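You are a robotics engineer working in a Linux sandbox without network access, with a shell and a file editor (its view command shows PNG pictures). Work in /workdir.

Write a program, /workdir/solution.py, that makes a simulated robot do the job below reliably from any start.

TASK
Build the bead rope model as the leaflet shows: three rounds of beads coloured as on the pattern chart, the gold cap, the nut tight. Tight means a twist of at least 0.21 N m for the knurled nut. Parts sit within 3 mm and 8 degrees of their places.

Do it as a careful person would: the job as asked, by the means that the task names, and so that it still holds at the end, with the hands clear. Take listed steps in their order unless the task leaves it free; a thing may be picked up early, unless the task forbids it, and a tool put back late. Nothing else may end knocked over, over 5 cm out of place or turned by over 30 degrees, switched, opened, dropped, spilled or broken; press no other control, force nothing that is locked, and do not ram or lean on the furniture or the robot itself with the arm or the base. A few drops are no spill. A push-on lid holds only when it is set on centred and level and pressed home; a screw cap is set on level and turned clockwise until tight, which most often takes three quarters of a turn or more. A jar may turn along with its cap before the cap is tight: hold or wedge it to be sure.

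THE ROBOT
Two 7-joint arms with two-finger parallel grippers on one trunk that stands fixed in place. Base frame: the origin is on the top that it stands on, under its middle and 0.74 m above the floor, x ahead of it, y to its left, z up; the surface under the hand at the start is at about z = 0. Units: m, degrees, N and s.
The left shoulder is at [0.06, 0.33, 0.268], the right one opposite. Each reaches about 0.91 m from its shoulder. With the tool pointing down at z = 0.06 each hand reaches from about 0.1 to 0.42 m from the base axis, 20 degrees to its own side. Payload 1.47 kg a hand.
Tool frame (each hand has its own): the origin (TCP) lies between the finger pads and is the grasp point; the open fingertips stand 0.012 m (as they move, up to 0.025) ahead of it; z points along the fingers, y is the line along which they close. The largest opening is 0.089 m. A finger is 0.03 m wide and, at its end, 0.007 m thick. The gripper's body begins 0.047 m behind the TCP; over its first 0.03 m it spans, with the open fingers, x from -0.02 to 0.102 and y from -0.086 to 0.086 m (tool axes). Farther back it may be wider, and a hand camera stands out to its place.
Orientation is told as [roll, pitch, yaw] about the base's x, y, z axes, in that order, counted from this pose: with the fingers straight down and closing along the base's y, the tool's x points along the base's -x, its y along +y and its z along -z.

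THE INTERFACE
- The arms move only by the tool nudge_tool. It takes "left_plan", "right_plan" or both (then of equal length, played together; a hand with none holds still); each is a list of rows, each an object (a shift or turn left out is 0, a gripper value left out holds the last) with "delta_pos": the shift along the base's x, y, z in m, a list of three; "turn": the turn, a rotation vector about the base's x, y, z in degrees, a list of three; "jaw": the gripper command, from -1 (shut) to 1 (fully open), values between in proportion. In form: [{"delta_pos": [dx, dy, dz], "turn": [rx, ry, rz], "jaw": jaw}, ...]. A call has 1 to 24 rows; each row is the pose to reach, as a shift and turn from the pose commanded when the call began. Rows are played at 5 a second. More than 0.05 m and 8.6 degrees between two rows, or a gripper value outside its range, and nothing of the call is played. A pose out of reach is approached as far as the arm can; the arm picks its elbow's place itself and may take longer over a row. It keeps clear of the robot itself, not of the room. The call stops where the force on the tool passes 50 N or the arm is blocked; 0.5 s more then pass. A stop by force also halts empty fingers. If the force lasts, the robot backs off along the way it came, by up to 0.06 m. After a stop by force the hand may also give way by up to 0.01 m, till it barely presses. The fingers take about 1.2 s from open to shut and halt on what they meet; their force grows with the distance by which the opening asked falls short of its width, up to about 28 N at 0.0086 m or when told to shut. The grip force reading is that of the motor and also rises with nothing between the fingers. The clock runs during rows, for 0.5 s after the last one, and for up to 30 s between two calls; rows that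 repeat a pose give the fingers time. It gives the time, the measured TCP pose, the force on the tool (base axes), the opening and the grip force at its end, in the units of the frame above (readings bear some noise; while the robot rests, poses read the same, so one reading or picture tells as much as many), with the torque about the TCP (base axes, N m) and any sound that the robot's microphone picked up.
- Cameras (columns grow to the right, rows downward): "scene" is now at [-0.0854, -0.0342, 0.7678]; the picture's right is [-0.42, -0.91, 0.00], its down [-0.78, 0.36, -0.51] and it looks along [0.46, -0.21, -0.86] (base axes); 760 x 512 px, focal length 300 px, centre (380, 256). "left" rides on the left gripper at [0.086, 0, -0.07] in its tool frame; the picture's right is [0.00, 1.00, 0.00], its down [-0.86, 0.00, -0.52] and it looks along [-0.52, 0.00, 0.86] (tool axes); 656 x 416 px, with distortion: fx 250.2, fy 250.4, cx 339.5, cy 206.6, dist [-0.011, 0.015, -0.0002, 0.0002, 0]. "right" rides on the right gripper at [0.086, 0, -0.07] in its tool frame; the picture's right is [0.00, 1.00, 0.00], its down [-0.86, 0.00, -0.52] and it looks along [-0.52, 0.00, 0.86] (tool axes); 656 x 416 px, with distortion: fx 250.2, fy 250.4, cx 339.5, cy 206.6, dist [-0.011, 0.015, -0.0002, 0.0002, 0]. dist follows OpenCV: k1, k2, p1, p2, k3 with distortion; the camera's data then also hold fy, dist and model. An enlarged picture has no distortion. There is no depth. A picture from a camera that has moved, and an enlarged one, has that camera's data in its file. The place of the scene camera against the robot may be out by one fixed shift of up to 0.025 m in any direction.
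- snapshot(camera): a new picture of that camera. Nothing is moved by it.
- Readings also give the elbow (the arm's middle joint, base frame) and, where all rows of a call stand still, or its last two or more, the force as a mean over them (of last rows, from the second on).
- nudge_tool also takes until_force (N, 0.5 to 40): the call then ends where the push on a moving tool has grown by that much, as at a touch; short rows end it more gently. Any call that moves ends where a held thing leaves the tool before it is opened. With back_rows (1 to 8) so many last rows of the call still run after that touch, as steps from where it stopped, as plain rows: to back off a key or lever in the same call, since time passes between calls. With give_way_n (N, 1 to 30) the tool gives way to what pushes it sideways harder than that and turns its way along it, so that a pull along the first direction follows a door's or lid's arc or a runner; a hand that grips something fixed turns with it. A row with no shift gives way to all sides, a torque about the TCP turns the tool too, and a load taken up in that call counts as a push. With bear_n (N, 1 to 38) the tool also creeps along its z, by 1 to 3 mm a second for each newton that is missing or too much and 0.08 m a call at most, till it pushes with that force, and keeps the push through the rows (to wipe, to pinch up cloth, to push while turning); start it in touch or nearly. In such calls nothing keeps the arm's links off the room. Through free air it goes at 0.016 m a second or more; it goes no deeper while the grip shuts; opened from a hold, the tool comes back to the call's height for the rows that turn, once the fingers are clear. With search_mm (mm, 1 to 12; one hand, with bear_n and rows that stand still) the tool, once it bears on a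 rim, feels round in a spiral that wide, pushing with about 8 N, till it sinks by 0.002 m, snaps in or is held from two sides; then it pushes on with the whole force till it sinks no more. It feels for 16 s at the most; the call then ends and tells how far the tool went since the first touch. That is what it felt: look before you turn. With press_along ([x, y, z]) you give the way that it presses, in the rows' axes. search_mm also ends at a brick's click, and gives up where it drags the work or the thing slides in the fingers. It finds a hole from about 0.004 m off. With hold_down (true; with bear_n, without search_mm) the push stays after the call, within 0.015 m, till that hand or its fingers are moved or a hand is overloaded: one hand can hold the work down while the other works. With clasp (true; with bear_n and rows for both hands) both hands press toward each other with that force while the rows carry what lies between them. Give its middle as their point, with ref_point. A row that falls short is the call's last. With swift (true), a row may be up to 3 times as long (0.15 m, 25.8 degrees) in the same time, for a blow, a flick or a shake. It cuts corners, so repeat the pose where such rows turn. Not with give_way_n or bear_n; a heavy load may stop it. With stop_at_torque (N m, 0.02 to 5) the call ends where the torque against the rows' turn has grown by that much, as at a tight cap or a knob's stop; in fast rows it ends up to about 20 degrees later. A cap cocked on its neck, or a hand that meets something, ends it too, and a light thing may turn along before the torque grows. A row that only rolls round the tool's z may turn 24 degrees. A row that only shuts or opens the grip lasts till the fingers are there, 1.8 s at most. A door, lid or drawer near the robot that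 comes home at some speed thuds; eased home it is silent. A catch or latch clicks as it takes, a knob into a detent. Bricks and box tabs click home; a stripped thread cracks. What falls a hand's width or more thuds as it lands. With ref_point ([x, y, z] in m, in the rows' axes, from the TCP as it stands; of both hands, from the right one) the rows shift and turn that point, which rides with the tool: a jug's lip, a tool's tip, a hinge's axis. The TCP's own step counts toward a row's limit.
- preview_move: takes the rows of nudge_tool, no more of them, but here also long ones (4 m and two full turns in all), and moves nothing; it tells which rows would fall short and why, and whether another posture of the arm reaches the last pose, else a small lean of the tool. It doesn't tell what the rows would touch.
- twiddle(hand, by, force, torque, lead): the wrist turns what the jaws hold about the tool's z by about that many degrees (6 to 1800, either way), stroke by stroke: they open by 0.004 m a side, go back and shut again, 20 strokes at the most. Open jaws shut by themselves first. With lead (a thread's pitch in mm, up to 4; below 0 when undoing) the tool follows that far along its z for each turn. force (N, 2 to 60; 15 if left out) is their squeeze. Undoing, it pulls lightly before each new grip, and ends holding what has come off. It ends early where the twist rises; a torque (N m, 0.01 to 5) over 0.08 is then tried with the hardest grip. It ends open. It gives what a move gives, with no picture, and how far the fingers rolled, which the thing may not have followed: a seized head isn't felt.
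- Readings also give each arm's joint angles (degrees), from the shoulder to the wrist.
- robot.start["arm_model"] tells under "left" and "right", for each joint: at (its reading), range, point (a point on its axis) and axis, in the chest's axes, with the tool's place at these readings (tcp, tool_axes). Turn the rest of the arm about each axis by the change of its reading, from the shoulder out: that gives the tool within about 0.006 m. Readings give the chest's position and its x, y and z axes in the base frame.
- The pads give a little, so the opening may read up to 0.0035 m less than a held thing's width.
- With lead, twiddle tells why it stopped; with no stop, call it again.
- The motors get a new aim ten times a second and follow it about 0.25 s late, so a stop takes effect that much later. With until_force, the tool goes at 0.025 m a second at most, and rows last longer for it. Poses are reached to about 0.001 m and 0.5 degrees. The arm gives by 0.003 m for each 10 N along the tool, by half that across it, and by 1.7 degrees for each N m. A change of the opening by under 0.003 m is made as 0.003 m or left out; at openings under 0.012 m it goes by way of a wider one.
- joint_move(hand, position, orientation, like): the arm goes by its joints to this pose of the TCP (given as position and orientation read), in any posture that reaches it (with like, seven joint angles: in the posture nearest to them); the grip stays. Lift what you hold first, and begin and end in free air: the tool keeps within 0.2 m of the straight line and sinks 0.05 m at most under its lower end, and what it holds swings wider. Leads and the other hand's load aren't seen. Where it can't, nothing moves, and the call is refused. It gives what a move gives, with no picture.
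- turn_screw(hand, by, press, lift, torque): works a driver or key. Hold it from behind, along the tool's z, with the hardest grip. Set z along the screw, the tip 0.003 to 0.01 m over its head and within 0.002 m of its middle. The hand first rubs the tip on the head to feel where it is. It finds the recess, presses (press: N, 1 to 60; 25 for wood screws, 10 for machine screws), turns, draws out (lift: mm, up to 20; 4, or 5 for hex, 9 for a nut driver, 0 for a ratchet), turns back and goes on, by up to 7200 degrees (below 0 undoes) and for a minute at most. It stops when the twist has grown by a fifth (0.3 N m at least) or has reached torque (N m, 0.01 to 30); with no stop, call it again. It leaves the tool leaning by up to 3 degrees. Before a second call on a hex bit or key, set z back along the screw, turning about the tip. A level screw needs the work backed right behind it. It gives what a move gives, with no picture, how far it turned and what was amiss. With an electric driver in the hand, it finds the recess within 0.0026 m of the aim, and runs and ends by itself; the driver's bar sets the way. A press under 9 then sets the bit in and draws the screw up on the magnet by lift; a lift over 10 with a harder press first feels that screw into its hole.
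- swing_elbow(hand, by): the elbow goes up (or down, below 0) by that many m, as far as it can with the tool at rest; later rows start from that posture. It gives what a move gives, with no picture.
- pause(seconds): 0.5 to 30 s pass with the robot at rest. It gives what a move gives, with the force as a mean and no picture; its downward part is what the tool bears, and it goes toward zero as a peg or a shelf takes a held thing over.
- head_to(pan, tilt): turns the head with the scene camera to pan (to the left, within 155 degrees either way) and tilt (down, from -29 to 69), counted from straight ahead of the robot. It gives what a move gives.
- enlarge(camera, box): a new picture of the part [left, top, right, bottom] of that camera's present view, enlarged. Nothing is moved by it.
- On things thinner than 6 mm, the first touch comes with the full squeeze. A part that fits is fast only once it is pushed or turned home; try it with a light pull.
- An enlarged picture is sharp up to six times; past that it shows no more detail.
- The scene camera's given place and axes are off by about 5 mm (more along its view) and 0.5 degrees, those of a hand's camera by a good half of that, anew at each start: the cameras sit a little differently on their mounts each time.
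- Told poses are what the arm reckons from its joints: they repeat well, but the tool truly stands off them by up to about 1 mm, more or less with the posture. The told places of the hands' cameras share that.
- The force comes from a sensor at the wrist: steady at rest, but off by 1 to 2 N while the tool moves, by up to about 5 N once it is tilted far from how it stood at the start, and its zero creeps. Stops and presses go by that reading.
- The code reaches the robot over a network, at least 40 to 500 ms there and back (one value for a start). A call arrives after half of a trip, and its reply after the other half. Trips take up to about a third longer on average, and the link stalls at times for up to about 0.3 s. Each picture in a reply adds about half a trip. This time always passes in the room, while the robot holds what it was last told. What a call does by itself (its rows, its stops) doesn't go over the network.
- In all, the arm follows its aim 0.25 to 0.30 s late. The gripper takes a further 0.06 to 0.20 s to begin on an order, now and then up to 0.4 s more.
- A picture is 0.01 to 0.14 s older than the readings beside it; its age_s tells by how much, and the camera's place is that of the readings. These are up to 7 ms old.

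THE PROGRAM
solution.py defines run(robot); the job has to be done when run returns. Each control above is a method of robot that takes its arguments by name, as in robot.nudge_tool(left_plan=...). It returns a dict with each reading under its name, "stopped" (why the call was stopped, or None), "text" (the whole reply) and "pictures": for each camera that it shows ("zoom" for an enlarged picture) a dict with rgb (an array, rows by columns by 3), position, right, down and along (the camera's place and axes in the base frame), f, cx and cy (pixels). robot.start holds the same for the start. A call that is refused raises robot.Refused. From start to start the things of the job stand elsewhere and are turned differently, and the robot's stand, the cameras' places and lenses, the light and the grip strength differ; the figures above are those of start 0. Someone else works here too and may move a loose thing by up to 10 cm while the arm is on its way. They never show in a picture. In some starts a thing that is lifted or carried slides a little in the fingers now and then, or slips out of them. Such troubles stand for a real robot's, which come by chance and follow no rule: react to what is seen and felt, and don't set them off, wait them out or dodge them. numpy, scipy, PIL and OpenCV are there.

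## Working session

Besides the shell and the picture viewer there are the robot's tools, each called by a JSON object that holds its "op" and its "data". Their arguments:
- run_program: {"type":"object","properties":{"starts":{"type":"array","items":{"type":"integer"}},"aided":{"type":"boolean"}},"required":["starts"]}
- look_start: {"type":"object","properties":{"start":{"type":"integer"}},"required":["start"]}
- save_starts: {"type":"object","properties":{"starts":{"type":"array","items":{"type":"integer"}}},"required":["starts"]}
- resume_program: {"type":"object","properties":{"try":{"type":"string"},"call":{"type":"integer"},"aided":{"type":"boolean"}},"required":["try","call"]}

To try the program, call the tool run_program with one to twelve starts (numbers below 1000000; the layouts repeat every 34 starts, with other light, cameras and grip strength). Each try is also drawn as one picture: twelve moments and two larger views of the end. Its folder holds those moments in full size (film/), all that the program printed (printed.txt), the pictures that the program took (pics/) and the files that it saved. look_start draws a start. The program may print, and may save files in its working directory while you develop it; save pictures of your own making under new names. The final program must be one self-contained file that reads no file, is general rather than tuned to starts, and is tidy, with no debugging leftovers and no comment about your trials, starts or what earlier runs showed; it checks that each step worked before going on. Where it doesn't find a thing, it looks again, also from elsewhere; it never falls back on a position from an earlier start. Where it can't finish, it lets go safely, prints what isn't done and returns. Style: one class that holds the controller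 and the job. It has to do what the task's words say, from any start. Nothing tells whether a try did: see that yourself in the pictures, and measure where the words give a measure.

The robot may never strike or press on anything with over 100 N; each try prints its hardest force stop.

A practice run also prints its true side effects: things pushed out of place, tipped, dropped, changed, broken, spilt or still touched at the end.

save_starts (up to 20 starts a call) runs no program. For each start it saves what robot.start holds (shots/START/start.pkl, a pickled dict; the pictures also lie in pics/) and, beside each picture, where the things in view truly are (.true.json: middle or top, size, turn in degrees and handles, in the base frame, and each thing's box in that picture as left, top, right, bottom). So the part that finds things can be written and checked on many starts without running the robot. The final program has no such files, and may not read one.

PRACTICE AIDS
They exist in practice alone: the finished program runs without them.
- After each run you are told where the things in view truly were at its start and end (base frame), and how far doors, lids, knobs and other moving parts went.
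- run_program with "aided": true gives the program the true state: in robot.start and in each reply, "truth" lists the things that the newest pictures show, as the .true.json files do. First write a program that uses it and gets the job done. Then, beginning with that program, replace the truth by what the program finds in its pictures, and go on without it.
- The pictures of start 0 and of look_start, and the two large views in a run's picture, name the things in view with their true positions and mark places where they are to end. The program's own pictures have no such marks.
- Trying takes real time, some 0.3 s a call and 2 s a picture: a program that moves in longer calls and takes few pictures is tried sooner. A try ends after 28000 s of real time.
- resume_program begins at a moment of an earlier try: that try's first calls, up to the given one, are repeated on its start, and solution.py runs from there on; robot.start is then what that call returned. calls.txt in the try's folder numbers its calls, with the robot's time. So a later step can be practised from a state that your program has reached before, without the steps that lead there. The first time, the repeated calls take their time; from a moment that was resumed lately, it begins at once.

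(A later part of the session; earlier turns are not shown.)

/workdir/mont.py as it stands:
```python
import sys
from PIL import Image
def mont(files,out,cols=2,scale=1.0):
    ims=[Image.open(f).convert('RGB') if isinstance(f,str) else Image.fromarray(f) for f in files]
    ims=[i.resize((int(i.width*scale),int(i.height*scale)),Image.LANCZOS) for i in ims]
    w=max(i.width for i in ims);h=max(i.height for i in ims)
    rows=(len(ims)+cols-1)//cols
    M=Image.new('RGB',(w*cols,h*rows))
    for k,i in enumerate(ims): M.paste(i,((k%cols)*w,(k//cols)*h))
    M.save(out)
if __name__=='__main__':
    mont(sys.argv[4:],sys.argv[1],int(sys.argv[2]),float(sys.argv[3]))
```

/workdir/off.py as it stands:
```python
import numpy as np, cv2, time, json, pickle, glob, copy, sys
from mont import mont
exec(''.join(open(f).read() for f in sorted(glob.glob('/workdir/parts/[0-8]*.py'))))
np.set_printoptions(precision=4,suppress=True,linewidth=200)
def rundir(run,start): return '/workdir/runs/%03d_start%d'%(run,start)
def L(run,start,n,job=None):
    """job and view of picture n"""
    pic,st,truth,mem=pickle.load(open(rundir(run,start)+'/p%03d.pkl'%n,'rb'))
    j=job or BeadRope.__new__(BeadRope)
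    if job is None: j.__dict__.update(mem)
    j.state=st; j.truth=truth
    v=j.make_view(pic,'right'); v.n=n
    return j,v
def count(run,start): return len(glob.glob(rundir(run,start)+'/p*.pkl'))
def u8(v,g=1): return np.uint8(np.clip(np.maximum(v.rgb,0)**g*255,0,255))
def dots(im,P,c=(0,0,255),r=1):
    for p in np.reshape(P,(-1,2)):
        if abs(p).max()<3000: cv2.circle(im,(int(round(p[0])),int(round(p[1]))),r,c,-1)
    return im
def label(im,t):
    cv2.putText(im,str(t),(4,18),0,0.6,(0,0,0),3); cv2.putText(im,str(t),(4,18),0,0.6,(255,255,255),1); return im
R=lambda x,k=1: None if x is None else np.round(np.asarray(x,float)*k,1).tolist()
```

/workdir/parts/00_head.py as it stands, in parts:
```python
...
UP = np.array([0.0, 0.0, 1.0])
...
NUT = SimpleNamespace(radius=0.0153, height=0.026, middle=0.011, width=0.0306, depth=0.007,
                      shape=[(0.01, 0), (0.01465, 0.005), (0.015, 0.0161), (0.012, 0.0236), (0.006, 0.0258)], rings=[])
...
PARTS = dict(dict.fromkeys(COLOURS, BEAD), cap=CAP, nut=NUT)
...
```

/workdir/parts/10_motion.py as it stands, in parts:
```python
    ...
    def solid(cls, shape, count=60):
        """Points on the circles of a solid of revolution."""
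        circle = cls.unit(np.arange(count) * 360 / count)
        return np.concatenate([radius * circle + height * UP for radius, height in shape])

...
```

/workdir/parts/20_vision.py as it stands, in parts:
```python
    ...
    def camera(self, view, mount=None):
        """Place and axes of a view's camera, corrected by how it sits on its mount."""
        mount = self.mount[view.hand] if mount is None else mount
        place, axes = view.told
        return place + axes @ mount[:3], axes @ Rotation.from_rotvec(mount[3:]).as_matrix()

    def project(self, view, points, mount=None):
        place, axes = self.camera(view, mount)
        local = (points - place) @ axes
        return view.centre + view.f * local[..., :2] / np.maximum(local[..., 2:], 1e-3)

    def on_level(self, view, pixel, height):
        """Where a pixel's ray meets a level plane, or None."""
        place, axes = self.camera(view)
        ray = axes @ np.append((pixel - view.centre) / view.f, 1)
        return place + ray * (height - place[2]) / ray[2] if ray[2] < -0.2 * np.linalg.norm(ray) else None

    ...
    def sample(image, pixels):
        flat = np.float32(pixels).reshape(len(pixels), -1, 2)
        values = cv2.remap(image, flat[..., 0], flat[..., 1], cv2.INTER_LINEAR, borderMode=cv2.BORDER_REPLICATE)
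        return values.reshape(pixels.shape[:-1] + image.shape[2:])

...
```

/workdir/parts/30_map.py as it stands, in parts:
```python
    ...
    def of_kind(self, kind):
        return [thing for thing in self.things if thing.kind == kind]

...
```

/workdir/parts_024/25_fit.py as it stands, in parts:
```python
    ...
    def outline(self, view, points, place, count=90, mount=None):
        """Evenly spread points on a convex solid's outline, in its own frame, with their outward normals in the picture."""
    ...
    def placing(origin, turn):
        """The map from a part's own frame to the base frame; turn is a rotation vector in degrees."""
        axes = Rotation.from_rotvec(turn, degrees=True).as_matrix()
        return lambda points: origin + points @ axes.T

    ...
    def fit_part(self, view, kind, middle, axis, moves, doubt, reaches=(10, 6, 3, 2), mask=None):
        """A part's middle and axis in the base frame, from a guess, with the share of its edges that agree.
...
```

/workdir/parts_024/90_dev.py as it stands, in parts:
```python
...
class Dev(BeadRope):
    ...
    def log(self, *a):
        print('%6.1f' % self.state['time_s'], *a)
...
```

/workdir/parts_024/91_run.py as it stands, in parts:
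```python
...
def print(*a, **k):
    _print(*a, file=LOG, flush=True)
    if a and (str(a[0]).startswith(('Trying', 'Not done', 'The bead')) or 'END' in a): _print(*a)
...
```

View /workdir/v/a.png

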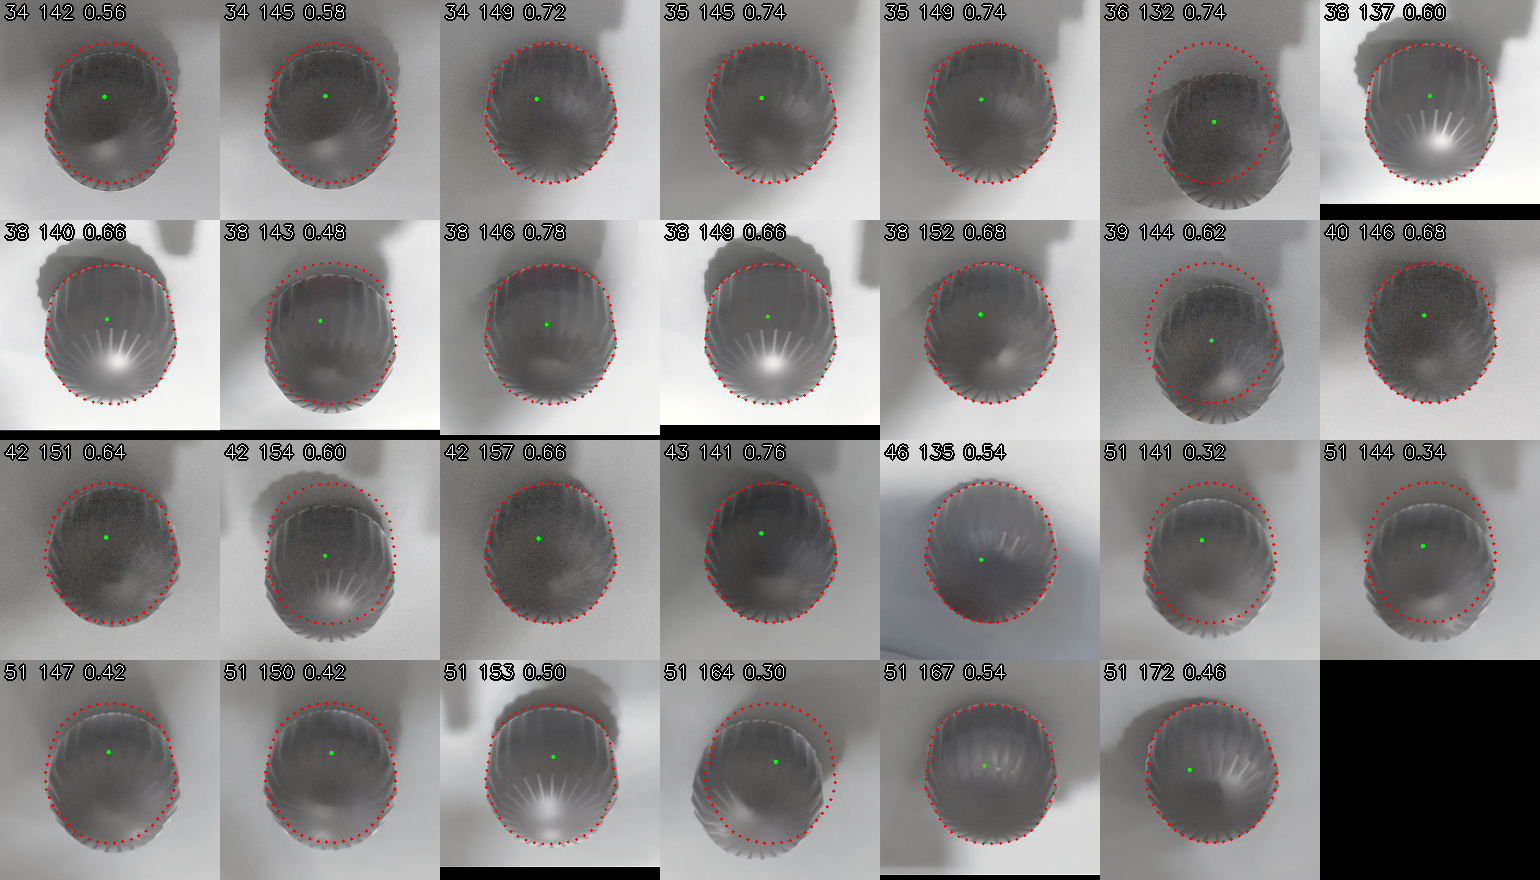

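```bash
cd /workdir; cat > t39.py <<'EOF'
from off import *
from t38 import keys
def slide(self, view, kind, middle, axis):
    part = PARTS[kind]
    turn = Rotation.align_vectors([axis], [UP])[0]
    place = self.placing(middle - turn.apply(part.middle * UP), turn.as_rotvec(degrees=True))
    points, normals = self.outline(view, self.solid(part.shape, 48), place, 60)
    width = B * self.scale(view, middle)
    shade = cv2.GaussianBlur(np.log(view.hsv[..., 2] + 0.05), (0, 0), width)
    shifts = np.array(list(product(*[np.arange(-0.011, 0.011, 0.0004)] * 2, [0])))
    pixels = self.project(view, place(points) + shifts[:, None])
    rise = self.sample(shade, pixels + 1.5*width * normals) - self.sample(shade, pixels - 1.5*width * normals)
    score = np.sqrt(np.minimum(np.abs(rise), CAPV)).mean(1)
    return middle + shifts[score.argmax()], score.max()
def knurl_axis(j,view,middle):
    scale=j.scale(view,middle); eye,cam=j.camera(view)
    shade=np.log(view.hsv[...,2]+0.02)
    band=cv2.GaussianBlur(shade,(0,0),0.00025*scale)-cv2.GaussianBlur(shade,(0,0),0.001*scale)
    gx,gy=cv2.Sobel(band,cv2.CV_32F,1,0),cv2.Sobel(band,cv2.CV_32F,0,1)
    toward=(eye-middle)/np.linalg.norm(eye-middle)
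    n=Rotation.align_vectors([toward],[UP])[0].apply(j.solid([(np.sin(a),np.cos(a)) for a in np.radians(np.arange(10,56,2.))],120))
    pts=middle+0.0138*n; px=j.project(view,pts)
    a,b,c=(j.sample(cv2.GaussianBlur(t,(0,0),0.0008*scale),px) for t in (gx*gx,gx*gy,gy*gy))
    ang=0.5*np.arctan2(2*b,a-c); coh=np.hypot(a-c,2*b)/(a+c+1e-9); 
    along=np.stack([-np.sin(ang),np.cos(ang),0*ang],1)@cam.T
    rays=pts-eye; planes=np.cross(rays,along); t=np.cross(planes,n); m=np.cross(n,t); m/=np.linalg.norm(m,axis=1,keepdims=True)
    w=coh**4*np.sqrt(1-(n@toward)**2)
    cand=j.solid([(np.sin(a),np.cos(a)) for a in np.radians(np.arange(0,91,3.))],120)
    sin2=1-(n@cand.T)**2+1e-6
    score=(w[:,None]*np.exp(-(m@cand.T)**2/sin2/0.03)).sum(0)/w.sum()
    return cand[score.argmax()],score.max()
B,CAPV=[float(x) for x in sys.argv[1:3]] if len(sys.argv)>2 else (0.0002,0.15)
if __name__=='__main__':
  ims=[]
  for k in keys:
    j,v=L(*k); th=j.of_kind('nut')[0]; part=NUT
    t=time.time()
    mid,sc=slide(j,v,'nut',np.append(th.place[:2],part.middle),UP)
    ax,ks=knurl_axis(j,v,mid+0.0015*UP); tilt=np.degrees(np.arccos(ax[2]))
    axis=UP
    if tilt>33:
        h=np.degrees(np.arctan2(ax[1],ax[0])); axis=Rotation.from_euler("yz", [56, h], degrees=True).apply(UP)
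        mid,sc=slide(j,v,'nut',np.append(th.place[:2],0.0143),axis)
    fit=j.fit_part(v,'nut',mid,axis,np.eye(3)[[0,1,2,0,1]],[0.001,0.001,0.0003,0.1,0.1],(3,2))
    print(k,R(mid[:2]-th.place[:2],1e3),round(sc,3),R(tilt),R(np.degrees(np.arctan2(ax[1],ax[0]))),round(ks,2),round(fit.share,2),R(fit.middle-mid,1e3),round(time.time()-t,2))
    im=u8(v,0.5)
    turn = Rotation.align_vectors([axis], [UP])[0]
    pl=j.placing(mid - turn.apply(part.middle * UP), turn.as_rotvec(degrees=True))
    pts,n=j.outline(v,j.solid(part.shape,48),pl,30)
    dots(im,j.project(v,pl(pts)),(255,0,0),2); dots(im,j.project(v,th.place),(0,255,0),3)
    c=j.project(v,mid); r=0.023*j.scale(v,mid); M=np.array([[75/r,0,75-c[0]*75/r],[0,75/r,75-c[1]*75/r]])
    ims.append(label(cv2.warpAffine(im,M,(150,150),flags=cv2.INTER_AREA),'%d %d %d'%(k[1],k[2],tilt)))
  mont(ims,'v/a.png',11,1)
EOF
rm -f v/a.png; python3 t39.py
```

```text
(21, 10, 146) [-5.0, -1.8] 0.373 9.0 126.0 0.54 0.66 [0.0, -0.2, -0.2] 0.22
(21, 12, 143) [-2.6, -0.2] 0.35 3.0 9.0 0.7 0.6 [-0.0, -0.0, -0.1] 0.08
(21, 14, 138) [-3.0, -2.2] 0.364 6.0 120.0 0.59 0.62 [0.0, 0.0, -0.0] 0.08
(21, 15, 144) [-4.2, -2.6] 0.368 9.0 132.0 0.52 0.62 [-0.0, 0.2, -0.2] 0.08
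(21, 16, 132) [-3.8, -1.0] 0.358 6.0 81.0 0.61 0.72 [0.1, -0.2, -0.0] 0.1
(21, 18, 150) [-4.2, -1.0] 0.365 9.0 102.0 0.47 0.56 [-0.1, -0.1, 0.0] 0.09
(24, 13, 209) [-5.0, -2.2] 0.365 9.0 6.0 0.39 0.66 [0.2, 0.2, 0.0] 0.08
(24, 13, 213) [-1.4, -1.8] 0.351 51.0 135.0 0.62 0.56 [-0.1, 0.1, 0.0] 0.1
(24, 13, 216) [-2.2, -2.6] 0.341 54.0 135.0 0.73 0.56 [0.4, 0.2, 0.2] 0.09
(24, 13, 219) [0.6, -1.4] 0.345 60.0 141.0 0.77 0.56 [-0.0, 0.2, 0.2] 0.09
(24, 13, 222) [-1.0, -2.2] 0.339 54.0 135.0 0.71 0.56 [0.1, -0.0, 0.1] 0.09
(24, 13, 225) [-1.4, -1.4] 0.373 60.0 138.0 0.66 0.48 [0.1, 0.1, 0.1] 0.09
(24, 13, 228) [1.4, -3.0] 0.379 42.0 138.0 0.54 0.5 [-0.1, 0.2, 0.3] 0.1
(24, 13, 237) [-3.4, -1.8] 0.365 45.0 135.0 0.67 0.46 [-0.0, 0.1, 0.1] 0.09
(24, 13, 240) [-1.4, -1.4] 0.369 60.0 141.0 0.67 0.56 [0.2, -0.2, 0.1] 0.09
(24, 13, 243) [-2.2, -2.2] 0.366 54.0 138.0 0.71 0.46 [-0.1, 0.1, 0.1] 0.1
(24, 13, 246) [-1.8, -2.2] 0.373 54.0 138.0 0.61 0.54 [0.2, 0.1, 0.3] 0.09
(24, 13, 249) [-2.2, -1.8] 0.329 45.0 123.0 0.59 0.56 [0.1, 0.1, -0.1] 0.09
(24, 13, 252) [-2.2, -1.8] 0.344 51.0 102.0 0.58 0.52 [0.1, -0.2, 0.0] 0.09
(24, 13, 255) [-1.8, -1.8] 0.348 51.0 105.0 0.68 0.64 [-0.0, -0.0, -0.1] 0.09
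(24, 13, 258) [-0.2, -5.0] 0.375 45.0 105.0 0.49 0.36 [-0.1, 0.2, 0.2] 0.09
(24, 13, 261) [-3.4, -1.8] 0.375 57.0 108.0 0.72 0.64 [0.3, -0.0, 0.2] 0.09
(24, 13, 264) [-3.0, -2.6] 0.35 48.0 102.0 0.7 0.48 [-0.1, -0.0, -0.0] 0.09
(24, 13, 267) [-2.6, -1.4] 0.315 57.0 99.0 0.75 0.5 [0.3, -0.3, -0.1] 0.09
(24, 13, 270) [-1.8, -1.8] 0.316 48.0 102.0 0.55 0.54 [0.1, -0.0, -0.2] 0.12
(24, 13, 273) [-3.0, -2.2] 0.378 57.0 108.0 0.65 0.5 [0.1, 0.1, 0.1] 0.1
(24, 13, 276) [2.2, -1.8] 0.361 48.0 96.0 0.79 0.44 [-0.1, 0.1, 0.0] 0.1
(24, 13, 279) [2.2, 0.2] 0.369 45.0 105.0 0.82 0.4 [-0.0, 0.1, 0.0] 0.09
(24, 13, 282) [-3.0, -1.8] 0.368 54.0 105.0 0.78 0.52 [-0.1, -0.1, 0.1] 0.09
(24, 13, 285) [-1.8, -1.8] 0.317 51.0 99.0 0.41 0.6 [0.0, -0.2, -0.2] 0.1
(24, 3, 212) [-5.4, -1.0] 0.368 3.0 54.0 0.61 0.76 [0.2, 0.0, 0.1] 0.09
(26, 10, 182) [-5.0, -1.4] 0.373 9.0 114.0 0.56 0.64 [0.1, -0.1, -0.1] 0.08
(26, 11, 142) [-5.4, -1.0] 0.361 6.0 93.0 0.6 0.66 [0.3, -0.1, 0.0] 0.08
(26, 13, 146) [-4.6, -1.4] 0.368 12.0 48.0 0.31 0.74 [0.0, -0.0, -0.0] 0.08
(26, 18, 150) [-4.2, 0.2] 0.363 9.0 93.0 0.46 0.52 [0.0, -0.0, 0.1] 0.08
(26, 19, 135) [-4.2, -4.6] 0.375 6.0 60.0 0.48 0.66 [0.0, 0.0, -0.0] 0.08
(26, 3, 142) [-5.0, -1.8] 0.365 3.0 123.0 0.66 0.7 [0.1, -0.0, -0.0] 0.08
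(26, 7, 147) [1.0, -4.6] 0.369 3.0 -132.0 0.58 0.54 [-0.4, 0.3, 0.1] 0.08
(29, 34, 142) [-3.4, -3.8] 0.32 45.0 120.0 0.53 0.36 [-0.1, -0.1, -0.1] 0.09
(29, 34, 145) [-5.4, -4.2] 0.362 6.0 72.0 0.53 0.7 [0.3, 0.3, 0.0] 0.08
(29, 34, 149) [-5.0, -1.8] 0.366 9.0 111.0 0.58 0.76 [0.3, 0.1, -0.1] 0.08
(29, 35, 145) [-4.2, -1.4] 0.347 6.0 96.0 0.54 0.72 [-0.0, -0.1, 0.0] 0.08
(29, 35, 149) [-4.2, -1.0] 0.368 3.0 45.0 0.6 0.64 [0.2, 0.0, -0.1] 0.08
(29, 36, 132) [-5.8, -2.2] 0.372 6.0 39.0 0.28 0.72 [0.1, -0.0, -0.2] 0.08
(29, 38, 137) [-5.8, -1.4] 0.364 3.0 120.0 0.71 0.52 [0.3, 0.1, 0.1] 0.08
(29, 38, 140) [-3.8, -2.2] 0.364 3.0 168.0 0.74 0.62 [0.2, 0.0, 0.4] 0.09
(29, 38, 143) [-7.8, 0.2] 0.375 12.0 141.0 0.62 0.6 [0.3, 0.1, 0.0] 0.18
(29, 38, 146) [-3.0, 0.2] 0.357 12.0 135.0 0.6 0.56 [0.2, 0.1, -0.0] 0.09
(29, 38, 149) [-3.4, -3.4] 0.376 6.0 -153.0 0.73 0.64 [0.2, -0.1, 0.4] 0.08
(29, 38, 152) [-5.4, -1.4] 0.362 9.0 93.0 0.54 0.7 [0.0, 0.2, 0.1] 0.08
(29, 39, 144) [-4.6, -1.4] 0.371 3.0 -24.0 0.57 0.64 [0.3, 0.1, -0.1] 0.08
(29, 40, 146) [-4.2, -3.4] 0.363 18.0 111.0 0.62 0.42 [-0.1, 0.1, -0.2] 0.09
(29, 42, 151) [-5.8, -1.8] 0.374 12.0 -63.0 0.35 0.7 [0.3, 0.1, -0.1] 0.08
(29, 42, 154) [-5.0, -0.6] 0.365 9.0 150.0 0.71 0.48 [-0.1, 0.0, 0.2] 0.09
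(29, 42, 157) [-5.0, -0.6] 0.362 6.0 36.0 0.52 0.72 [0.2, 0.2, 0.0] 0.08
(29, 43, 141) [-5.4, -1.8] 0.364 6.0 111.0 0.48 0.7 [0.1, -0.0, -0.1] 0.08
(29, 46, 135) [-2.2, -1.8] 0.349 9.0 51.0 0.74 0.48 [0.1, -0.2, 0.0] 0.08
(29, 51, 141) [-7.0, -4.2] 0.362 6.0 87.0 0.56 0.64 [0.3, 0.1, -0.0] 0.09
(29, 51, 144) [-6.2, -3.8] 0.367 12.0 132.0 0.45 0.64 [0.2, 0.0, 0.3] 0.08
(29, 51, 147) [-7.8, -3.8] 0.369 6.0 96.0 0.63 0.68 [0.4, 0.2, -0.0] 0.08
(29, 51, 150) [-5.4, -5.4] 0.372 6.0 135.0 0.47 0.56 [0.2, 0.1, -0.1] 0.08
(29, 51, 153) [-4.6, -3.4] 0.362 6.0 -144.0 0.68 0.52 [0.1, -0.1, 0.1] 0.08
(29, 51, 164) [-5.8, -7.0] 0.372 0.0 0.0 0.59 0.6 [0.0, 0.2, -0.1] 0.08
(29, 51, 167) [0.2, 3.0] 0.367 12.0 39.0 0.76 0.66 [-0.2, -0.0, -0.1] 0.08
(29, 51, 172) [-5.4, -0.6] 0.373 3.0 9.0 0.72 0.66 [0.4, -0.4, 0.2] 0.08
```

View /workdir/v/a.png

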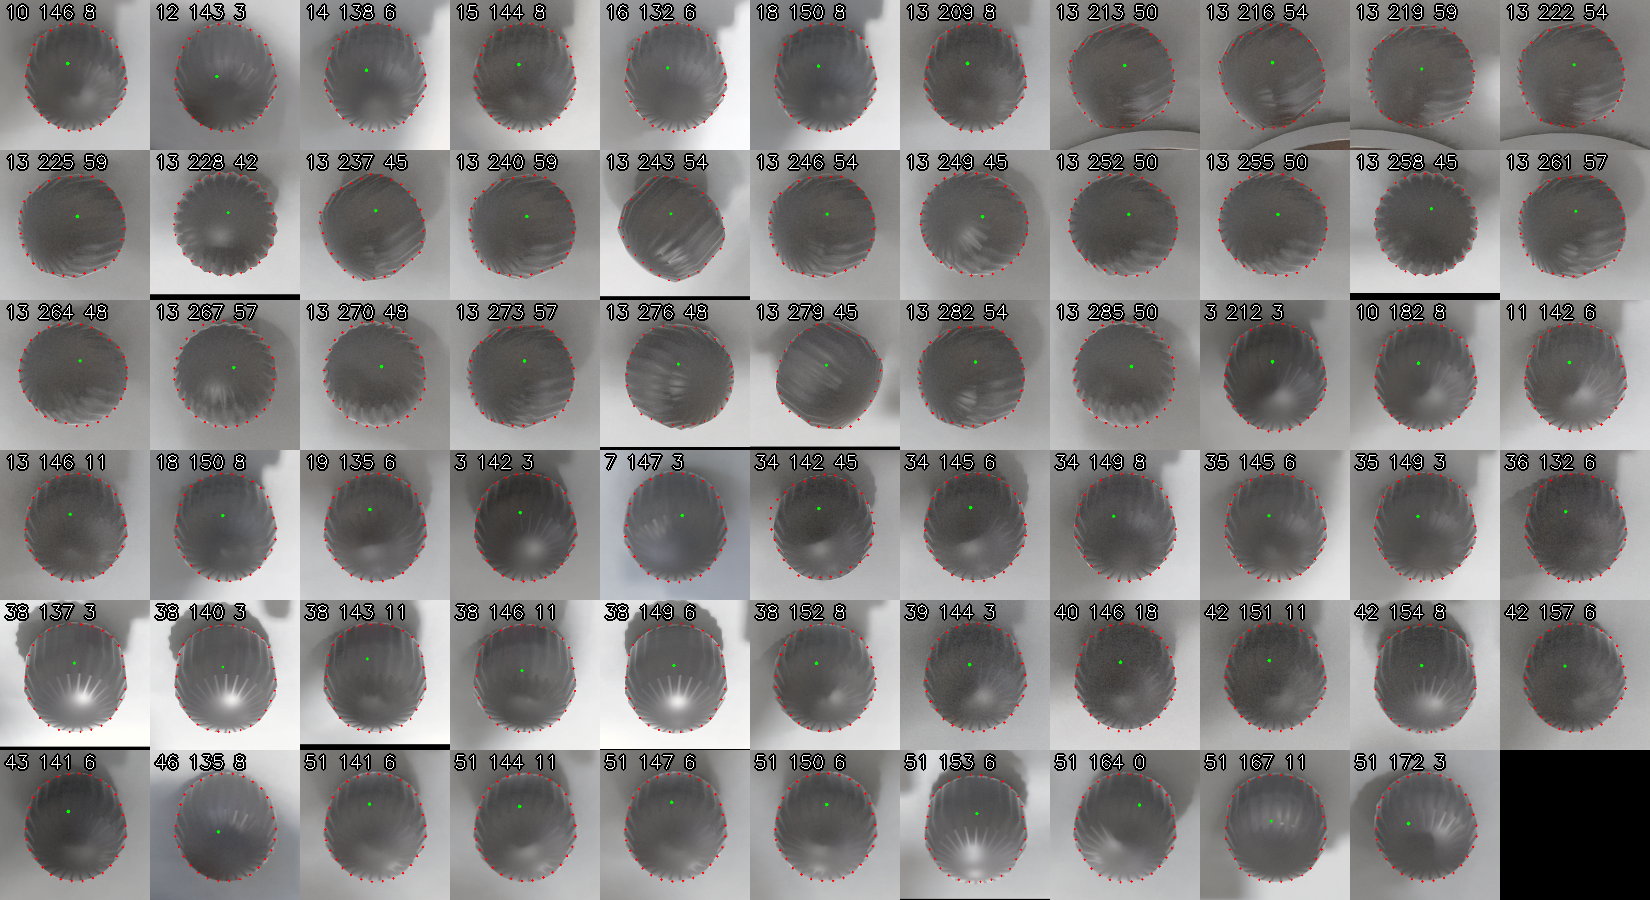

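```bash
cd /workdir; cat > t40.py <<'EOF'
from t39 import *
for k in keys:
    j,v=L(*k); th=j.of_kind('nut')[0]; part=NUT
    mid,sc=slide(j,v,'nut',np.append(th.place[:2],part.middle),UP)
    ax,ks=knurl_axis(j,v,mid+0.0015*UP); tilt=np.degrees(np.arccos(ax[2]))
    bg=slide(j,v,'nut',np.append(th.place[:2]+[0,0.03],part.middle),UP)[1]
    if tilt>15:
        h=np.degrees(np.arctan2(ax[1],ax[0])); out=[]
        for t in (tilt,47,56,65,90,180-tilt):
            axis=Rotation.from_euler("yz", [t, h if t<=90 else h+180], degrees=True).apply(UP)
            z=NUT.middle-min((Rotation.align_vectors([axis],[UP])[0].apply(j.solid(NUT.shape,48)-NUT.middle*UP))[:,2])-NUT.middle
            out.append(round(slide(j,v,'nut',np.append(mid[:2],z),axis)[1],3))
        print(k,R(tilt),round(ks,2),'up',round(sc,3),out,'bg',round(bg,3))
EOF
python3 t40.py
```

```text
(24, 13, 213) 51.0 0.62 up 0.308 [np.float32(0.341), np.float32(0.333), np.float32(0.352), np.float32(0.329), np.float32(0.271), np.float32(0.322)] bg 0.129
(24, 13, 216) 54.0 0.73 up 0.312 [np.float32(0.352), np.float32(0.347), np.float32(0.352), np.float32(0.333), np.float32(0.283), np.float32(0.338)] bg 0.13
(24, 13, 219) 60.0 0.77 up 0.281 [np.float32(0.342), np.float32(0.355), np.float32(0.348), np.float32(0.334), np.float32(0.27), np.float32(0.332)] bg 0.147
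(24, 13, 222) 54.0 0.71 up 0.295 [np.float32(0.341), np.float32(0.342), np.float32(0.344), np.float32(0.328), np.float32(0.269), np.float32(0.328)] bg 0.132
(24, 13, 225) 60.0 0.66 up 0.302 [np.float32(0.357), np.float32(0.379), np.float32(0.366), np.float32(0.342), np.float32(0.298), np.float32(0.352)] bg 0.14
(24, 13, 228) 42.0 0.54 up 0.346 [np.float32(0.378), np.float32(0.382), np.float32(0.377), np.float32(0.344), np.float32(0.333), np.float32(0.378)] bg 0.15
(24, 13, 237) 45.0 0.67 up 0.343 [np.float32(0.358), np.float32(0.366), np.float32(0.368), np.float32(0.357), np.float32(0.311), np.float32(0.324)] bg 0.15
(24, 13, 240) 60.0 0.67 up 0.301 [np.float32(0.363), np.float32(0.371), np.float32(0.369), np.float32(0.352), np.float32(0.29), np.float32(0.353)] bg 0.145
(24, 13, 243) 54.0 0.71 up 0.325 [np.float32(0.367), np.float32(0.375), np.float32(0.367), np.float32(0.347), np.float32(0.333), np.float32(0.362)] bg 0.15
(24, 13, 246) 54.0 0.61 up 0.301 [np.float32(0.375), np.float32(0.376), np.float32(0.37), np.float32(0.345), np.float32(0.298), np.float32(0.345)] bg 0.144
(24, 13, 249) 45.0 0.59 up 0.291 [np.float32(0.362), np.float32(0.362), np.float32(0.319), np.float32(0.314), np.float32(0.309), np.float32(0.356)] bg 0.139
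(24, 13, 252) 51.0 0.58 up 0.281 [np.float32(0.354), np.float32(0.371), np.float32(0.334), np.float32(0.333), np.float32(0.314), np.float32(0.348)] bg 0.135
(24, 13, 255) 51.0 0.68 up 0.289 [np.float32(0.368), np.float32(0.37), np.float32(0.343), np.float32(0.331), np.float32(0.321), np.float32(0.354)] bg 0.141
(24, 13, 258) 45.0 0.49 up 0.335 [np.float32(0.38), np.float32(0.379), np.float32(0.369), np.float32(0.324), np.float32(0.329), np.float32(0.374)] bg 0.151
(24, 13, 261) 57.0 0.72 up 0.3 [np.float32(0.372), np.float32(0.374), np.float32(0.372), np.float32(0.353), np.float32(0.302), np.float32(0.36)] bg 0.148
(24, 13, 264) 48.0 0.7 up 0.29 [np.float32(0.371), np.float32(0.372), np.float32(0.342), np.float32(0.328), np.float32(0.312), np.float32(0.358)] bg 0.133
(24, 13, 267) 57.0 0.75 up 0.331 [np.float32(0.301), np.float32(0.352), np.float32(0.302), np.float32(0.289), np.float32(0.297), np.float32(0.306)] bg 0.139
(24, 13, 270) 48.0 0.55 up 0.322 [np.float32(0.351), np.float32(0.358), np.float32(0.308), np.float32(0.29), np.float32(0.312), np.float32(0.311)] bg 0.146
(24, 13, 273) 57.0 0.65 up 0.308 [np.float32(0.372), np.float32(0.378), np.float32(0.372), np.float32(0.353), np.float32(0.291), np.float32(0.361)] bg 0.135
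(24, 13, 276) 48.0 0.79 up 0.319 [np.float32(0.373), np.float32(0.374), np.float32(0.364), np.float32(0.348), np.float32(0.332), np.float32(0.351)] bg 0.143
(24, 13, 279) 45.0 0.82 up 0.331 [np.float32(0.368), np.float32(0.37), np.float32(0.357), np.float32(0.346), np.float32(0.303), np.float32(0.342)] bg 0.159
(24, 13, 282) 54.0 0.78 up 0.311 [np.float32(0.374), np.float32(0.374), np.float32(0.366), np.float32(0.349), np.float32(0.303), np.float32(0.356)] bg 0.141
(24, 13, 285) 51.0 0.41 up 0.322 [np.float32(0.339), np.float32(0.349), np.float32(0.309), np.float32(0.293), np.float32(0.3), np.float32(0.309)] bg 0.137
(29, 34, 142) 45.0 0.53 up 0.365 [np.float32(0.281), np.float32(0.284), np.float32(0.295), np.float32(0.313), np.float32(0.32), np.float32(0.299)] bg 0.168
(29, 40, 146) 18.0 0.62 up 0.363 [np.float32(0.326), np.float32(0.283), np.float32(0.29), np.float32(0.299), np.float32(0.331), np.float32(0.309)] bg 0.163
```

```bash
cd /workdir; cat > t41.py <<'EOF'
from off import *
from t38 import keys
def search(self, view, kind, middle, axis, reach):
    part = PARTS[kind]
    turn = Rotation.align_vectors([axis], [UP])[0]
    body = turn.apply(self.solid(part.shape, 48) - part.middle * UP)
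    middle = self.on_level(view, self.project(view, middle), -body[:, 2].min())
    points, normals = self.outline(view, body + middle, lambda p: p, 60)
    width = 0.0002 * self.scale(view, middle)
    shifts = np.array(list(product(*[np.arange(-reach, reach, 0.0003)] * 2, [0])))
    pixels = self.project(view, points + shifts[:, None])
    rise = self.sample(view.shade, pixels + 1.5*width * normals) - self.sample(view.shade, pixels - 1.5*width * normals)
    score = np.sqrt(np.minimum(np.abs(rise), 0.15)).mean(1)
    return score.max(), middle + shifts[score.argmax()]
for k in keys:
    j,v=L(*k); th=j.of_kind('nut')[0]; part=NUT; t0=time.time()
    mid=np.append(th.place[:2],part.middle)
    v.shade = cv2.GaussianBlur(np.log(v.hsv[..., 2] + 0.05), (0, 0), 0.0002*j.scale(v,mid))
    sc,mid=search(j,v,'nut',mid,UP,0.011)
    res=[]
    for t in (47,90,130):
        for h in np.arange(0,360,10):
            axis=Rotation.from_euler("yz", [t, h], degrees=True).apply(UP)
            res.append((round(float(search(j,v,'nut',mid,axis,0.004)[0]),3),t,int(h)))
    res.sort(reverse=True)
    print(k,'up',round(float(sc),3),'UP ' if sc>=res[0][0] else 'FAL',res[:3],round(time.time()-t0,1))
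EOF
python3 t41.py
```

```text
(21, 10, 146) up 0.376 UP  [(0.362, 47, 350), (0.357, 47, 0), (0.356, 47, 340)] 0.2
(21, 12, 143) up 0.35 UP  [(0.343, 47, 280), (0.34, 47, 290), (0.339, 47, 270)] 0.2
(21, 14, 138) up 0.361 UP  [(0.346, 47, 340), (0.343, 47, 0), (0.341, 90, 260)] 0.2
(21, 15, 144) up 0.37 UP  [(0.361, 47, 350), (0.355, 47, 20), (0.354, 47, 0)] 0.2
(21, 16, 132) up 0.361 FAL [(0.362, 47, 340), (0.359, 47, 350), (0.352, 90, 70)] 0.2
(21, 18, 150) up 0.372 UP  [(0.363, 47, 340), (0.361, 130, 170), (0.36, 47, 0)] 0.3
(24, 13, 209) up 0.369 UP  [(0.367, 47, 350), (0.361, 47, 340), (0.361, 47, 10)] 0.2
(24, 13, 213) up 0.307 FAL [(0.352, 47, 140), (0.35, 130, 190), (0.347, 47, 50)] 0.2
(24, 13, 216) up 0.315 FAL [(0.361, 47, 60), (0.356, 90, 60), (0.356, 90, 50)] 0.2
(24, 13, 219) up 0.293 FAL [(0.359, 47, 140), (0.348, 130, 340), (0.347, 47, 30)] 0.2
(24, 13, 222) up 0.3 FAL [(0.352, 47, 140), (0.342, 130, 340), (0.341, 130, 200)] 0.2
(24, 13, 225) up 0.3 FAL [(0.375, 47, 130), (0.373, 47, 140), (0.367, 47, 20)] 0.2
(24, 13, 228) up 0.348 FAL [(0.383, 47, 140), (0.382, 47, 120), (0.381, 47, 130)] 0.2
(24, 13, 237) up 0.339 FAL [(0.374, 90, 160), (0.373, 47, 260), (0.37, 130, 80)] 0.2
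(24, 13, 240) up 0.306 FAL [(0.379, 47, 140), (0.377, 47, 130), (0.368, 130, 200)] 0.2
(24, 13, 243) up 0.331 FAL [(0.376, 47, 140), (0.367, 47, 150), (0.365, 47, 20)] 0.2
(24, 13, 246) up 0.299 FAL [(0.375, 47, 130), (0.374, 47, 140), (0.371, 47, 0)] 0.2
(24, 13, 249) up 0.292 FAL [(0.363, 47, 130), (0.361, 47, 120), (0.359, 47, 140)] 0.2
(24, 13, 252) up 0.288 FAL [(0.371, 47, 100), (0.368, 47, 110), (0.362, 47, 90)] 0.2
(24, 13, 255) up 0.292 FAL [(0.374, 47, 100), (0.372, 47, 110), (0.362, 130, 280)] 0.2
(24, 13, 258) up 0.343 FAL [(0.383, 47, 100), (0.382, 47, 120), (0.381, 47, 110)] 0.2
(24, 13, 261) up 0.304 FAL [(0.378, 47, 100), (0.377, 47, 110), (0.368, 130, 170)] 0.2
(24, 13, 264) up 0.291 FAL [(0.372, 47, 110), (0.372, 47, 100), (0.356, 130, 280)] 0.2
(24, 13, 267) up 0.33 FAL [(0.361, 47, 100), (0.353, 47, 90), (0.35, 47, 80)] 0.2
(24, 13, 270) up 0.321 FAL [(0.364, 47, 100), (0.361, 47, 90), (0.357, 47, 80)] 0.2
(24, 13, 273) up 0.306 FAL [(0.38, 47, 110), (0.375, 47, 100), (0.37, 47, 340)] 0.2
(24, 13, 276) up 0.329 FAL [(0.377, 47, 100), (0.371, 47, 110), (0.367, 130, 290)] 0.2
(24, 13, 279) up 0.332 FAL [(0.377, 130, 270), (0.377, 47, 100), (0.375, 90, 170)] 0.2
(24, 13, 282) up 0.308 FAL [(0.38, 47, 100), (0.379, 47, 110), (0.37, 47, 90)] 0.2
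(24, 13, 285) up 0.331 FAL [(0.352, 47, 100), (0.346, 47, 80), (0.341, 47, 90)] 0.3
(24, 3, 212) up 0.37 UP  [(0.361, 47, 350), (0.358, 47, 0), (0.357, 47, 10)] 0.3
(26, 10, 182) up 0.373 UP  [(0.366, 47, 340), (0.361, 47, 0), (0.359, 47, 350)] 0.2
(26, 11, 142) up 0.369 UP  [(0.357, 130, 170), (0.355, 47, 340), (0.353, 47, 10)] 0.2
(26, 13, 146) up 0.372 UP  [(0.36, 47, 10), (0.36, 47, 0), (0.358, 47, 350)] 0.2
(26, 18, 150) up 0.368 UP  [(0.363, 47, 340), (0.358, 47, 350), (0.356, 47, 0)] 0.2
(26, 19, 135) up 0.377 UP  [(0.372, 47, 40), (0.371, 47, 50), (0.368, 47, 20)] 0.3
(26, 3, 142) up 0.37 UP  [(0.359, 47, 0), (0.357, 47, 20), (0.355, 47, 350)] 0.2
(26, 7, 147) up 0.368 FAL [(0.372, 130, 310), (0.366, 130, 320), (0.365, 47, 140)] 0.2
(29, 34, 142) up 0.364 UP  [(0.363, 47, 30), (0.359, 47, 40), (0.357, 47, 20)] 0.3
(29, 34, 145) up 0.363 UP  [(0.363, 47, 30), (0.357, 47, 20), (0.353, 130, 210)] 0.2
(29, 34, 149) up 0.364 UP  [(0.357, 47, 350), (0.355, 47, 340), (0.35, 47, 330)] 0.2
(29, 35, 145) up 0.347 UP  [(0.346, 47, 350), (0.343, 47, 10), (0.34, 47, 340)] 0.3
(29, 35, 149) up 0.365 UP  [(0.354, 47, 350), (0.354, 47, 340), (0.35, 47, 330)] 0.2
(29, 36, 132) up 0.37 UP  [(0.358, 47, 10), (0.347, 47, 0), (0.346, 47, 340)] 0.2
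(29, 38, 137) up 0.37 UP  [(0.366, 47, 0), (0.364, 47, 10), (0.362, 130, 190)] 0.2
(29, 38, 140) up 0.377 UP  [(0.365, 90, 10), (0.364, 47, 20), (0.364, 47, 10)] 0.2
(29, 38, 143) up 0.373 FAL [(0.374, 47, 350), (0.373, 130, 160), (0.369, 47, 340)] 0.2
(29, 38, 146) up 0.367 UP  [(0.364, 130, 160), (0.362, 47, 340), (0.359, 130, 150)] 0.2
(29, 38, 149) up 0.374 UP  [(0.37, 130, 220), (0.366, 47, 30), (0.362, 47, 50)] 0.2
(29, 38, 152) up 0.37 UP  [(0.366, 47, 340), (0.365, 47, 0), (0.361, 47, 350)] 0.2
(29, 39, 144) up 0.368 FAL [(0.37, 47, 340), (0.362, 47, 10), (0.358, 47, 350)] 0.2
(29, 40, 146) up 0.36 UP  [(0.35, 47, 20), (0.343, 47, 30), (0.343, 47, 10)] 0.2
(29, 42, 151) up 0.372 UP  [(0.353, 47, 350), (0.349, 47, 340), (0.349, 47, 10)] 0.2
(29, 42, 154) up 0.366 FAL [(0.372, 130, 180), (0.37, 130, 170), (0.367, 47, 350)] 0.2
(29, 42, 157) up 0.366 UP  [(0.353, 47, 340), (0.352, 47, 320), (0.348, 130, 150)] 0.2
(29, 43, 141) up 0.367 UP  [(0.358, 47, 350), (0.355, 47, 10), (0.355, 47, 0)] 0.2
(29, 46, 135) up 0.354 UP  [(0.348, 47, 270), (0.339, 47, 260), (0.333, 47, 280)] 0.2
(29, 51, 141) up 0.367 UP  [(0.364, 47, 10), (0.363, 47, 0), (0.362, 47, 30)] 0.2
(29, 51, 144) up 0.367 UP  [(0.364, 47, 30), (0.364, 47, 10), (0.362, 47, 0)] 0.2
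(29, 51, 147) up 0.372 UP  [(0.369, 47, 10), (0.362, 47, 30), (0.361, 47, 0)] 0.2
(29, 51, 150) up 0.372 UP  [(0.367, 47, 40), (0.365, 47, 60), (0.365, 47, 50)] 0.2
(29, 51, 153) up 0.361 UP  [(0.356, 130, 210), (0.354, 130, 220), (0.353, 130, 230)] 0.2
(29, 51, 164) up 0.369 FAL [(0.369, 47, 90), (0.366, 130, 250), (0.362, 90, 250)] 0.2
(29, 51, 167) up 0.366 UP  [(0.363, 130, 60), (0.358, 47, 250), (0.358, 47, 230)] 0.2
(29, 51, 172) up 0.374 UP  [(0.364, 47, 300), (0.364, 47, 290), (0.359, 47, 310)] 0.2
```

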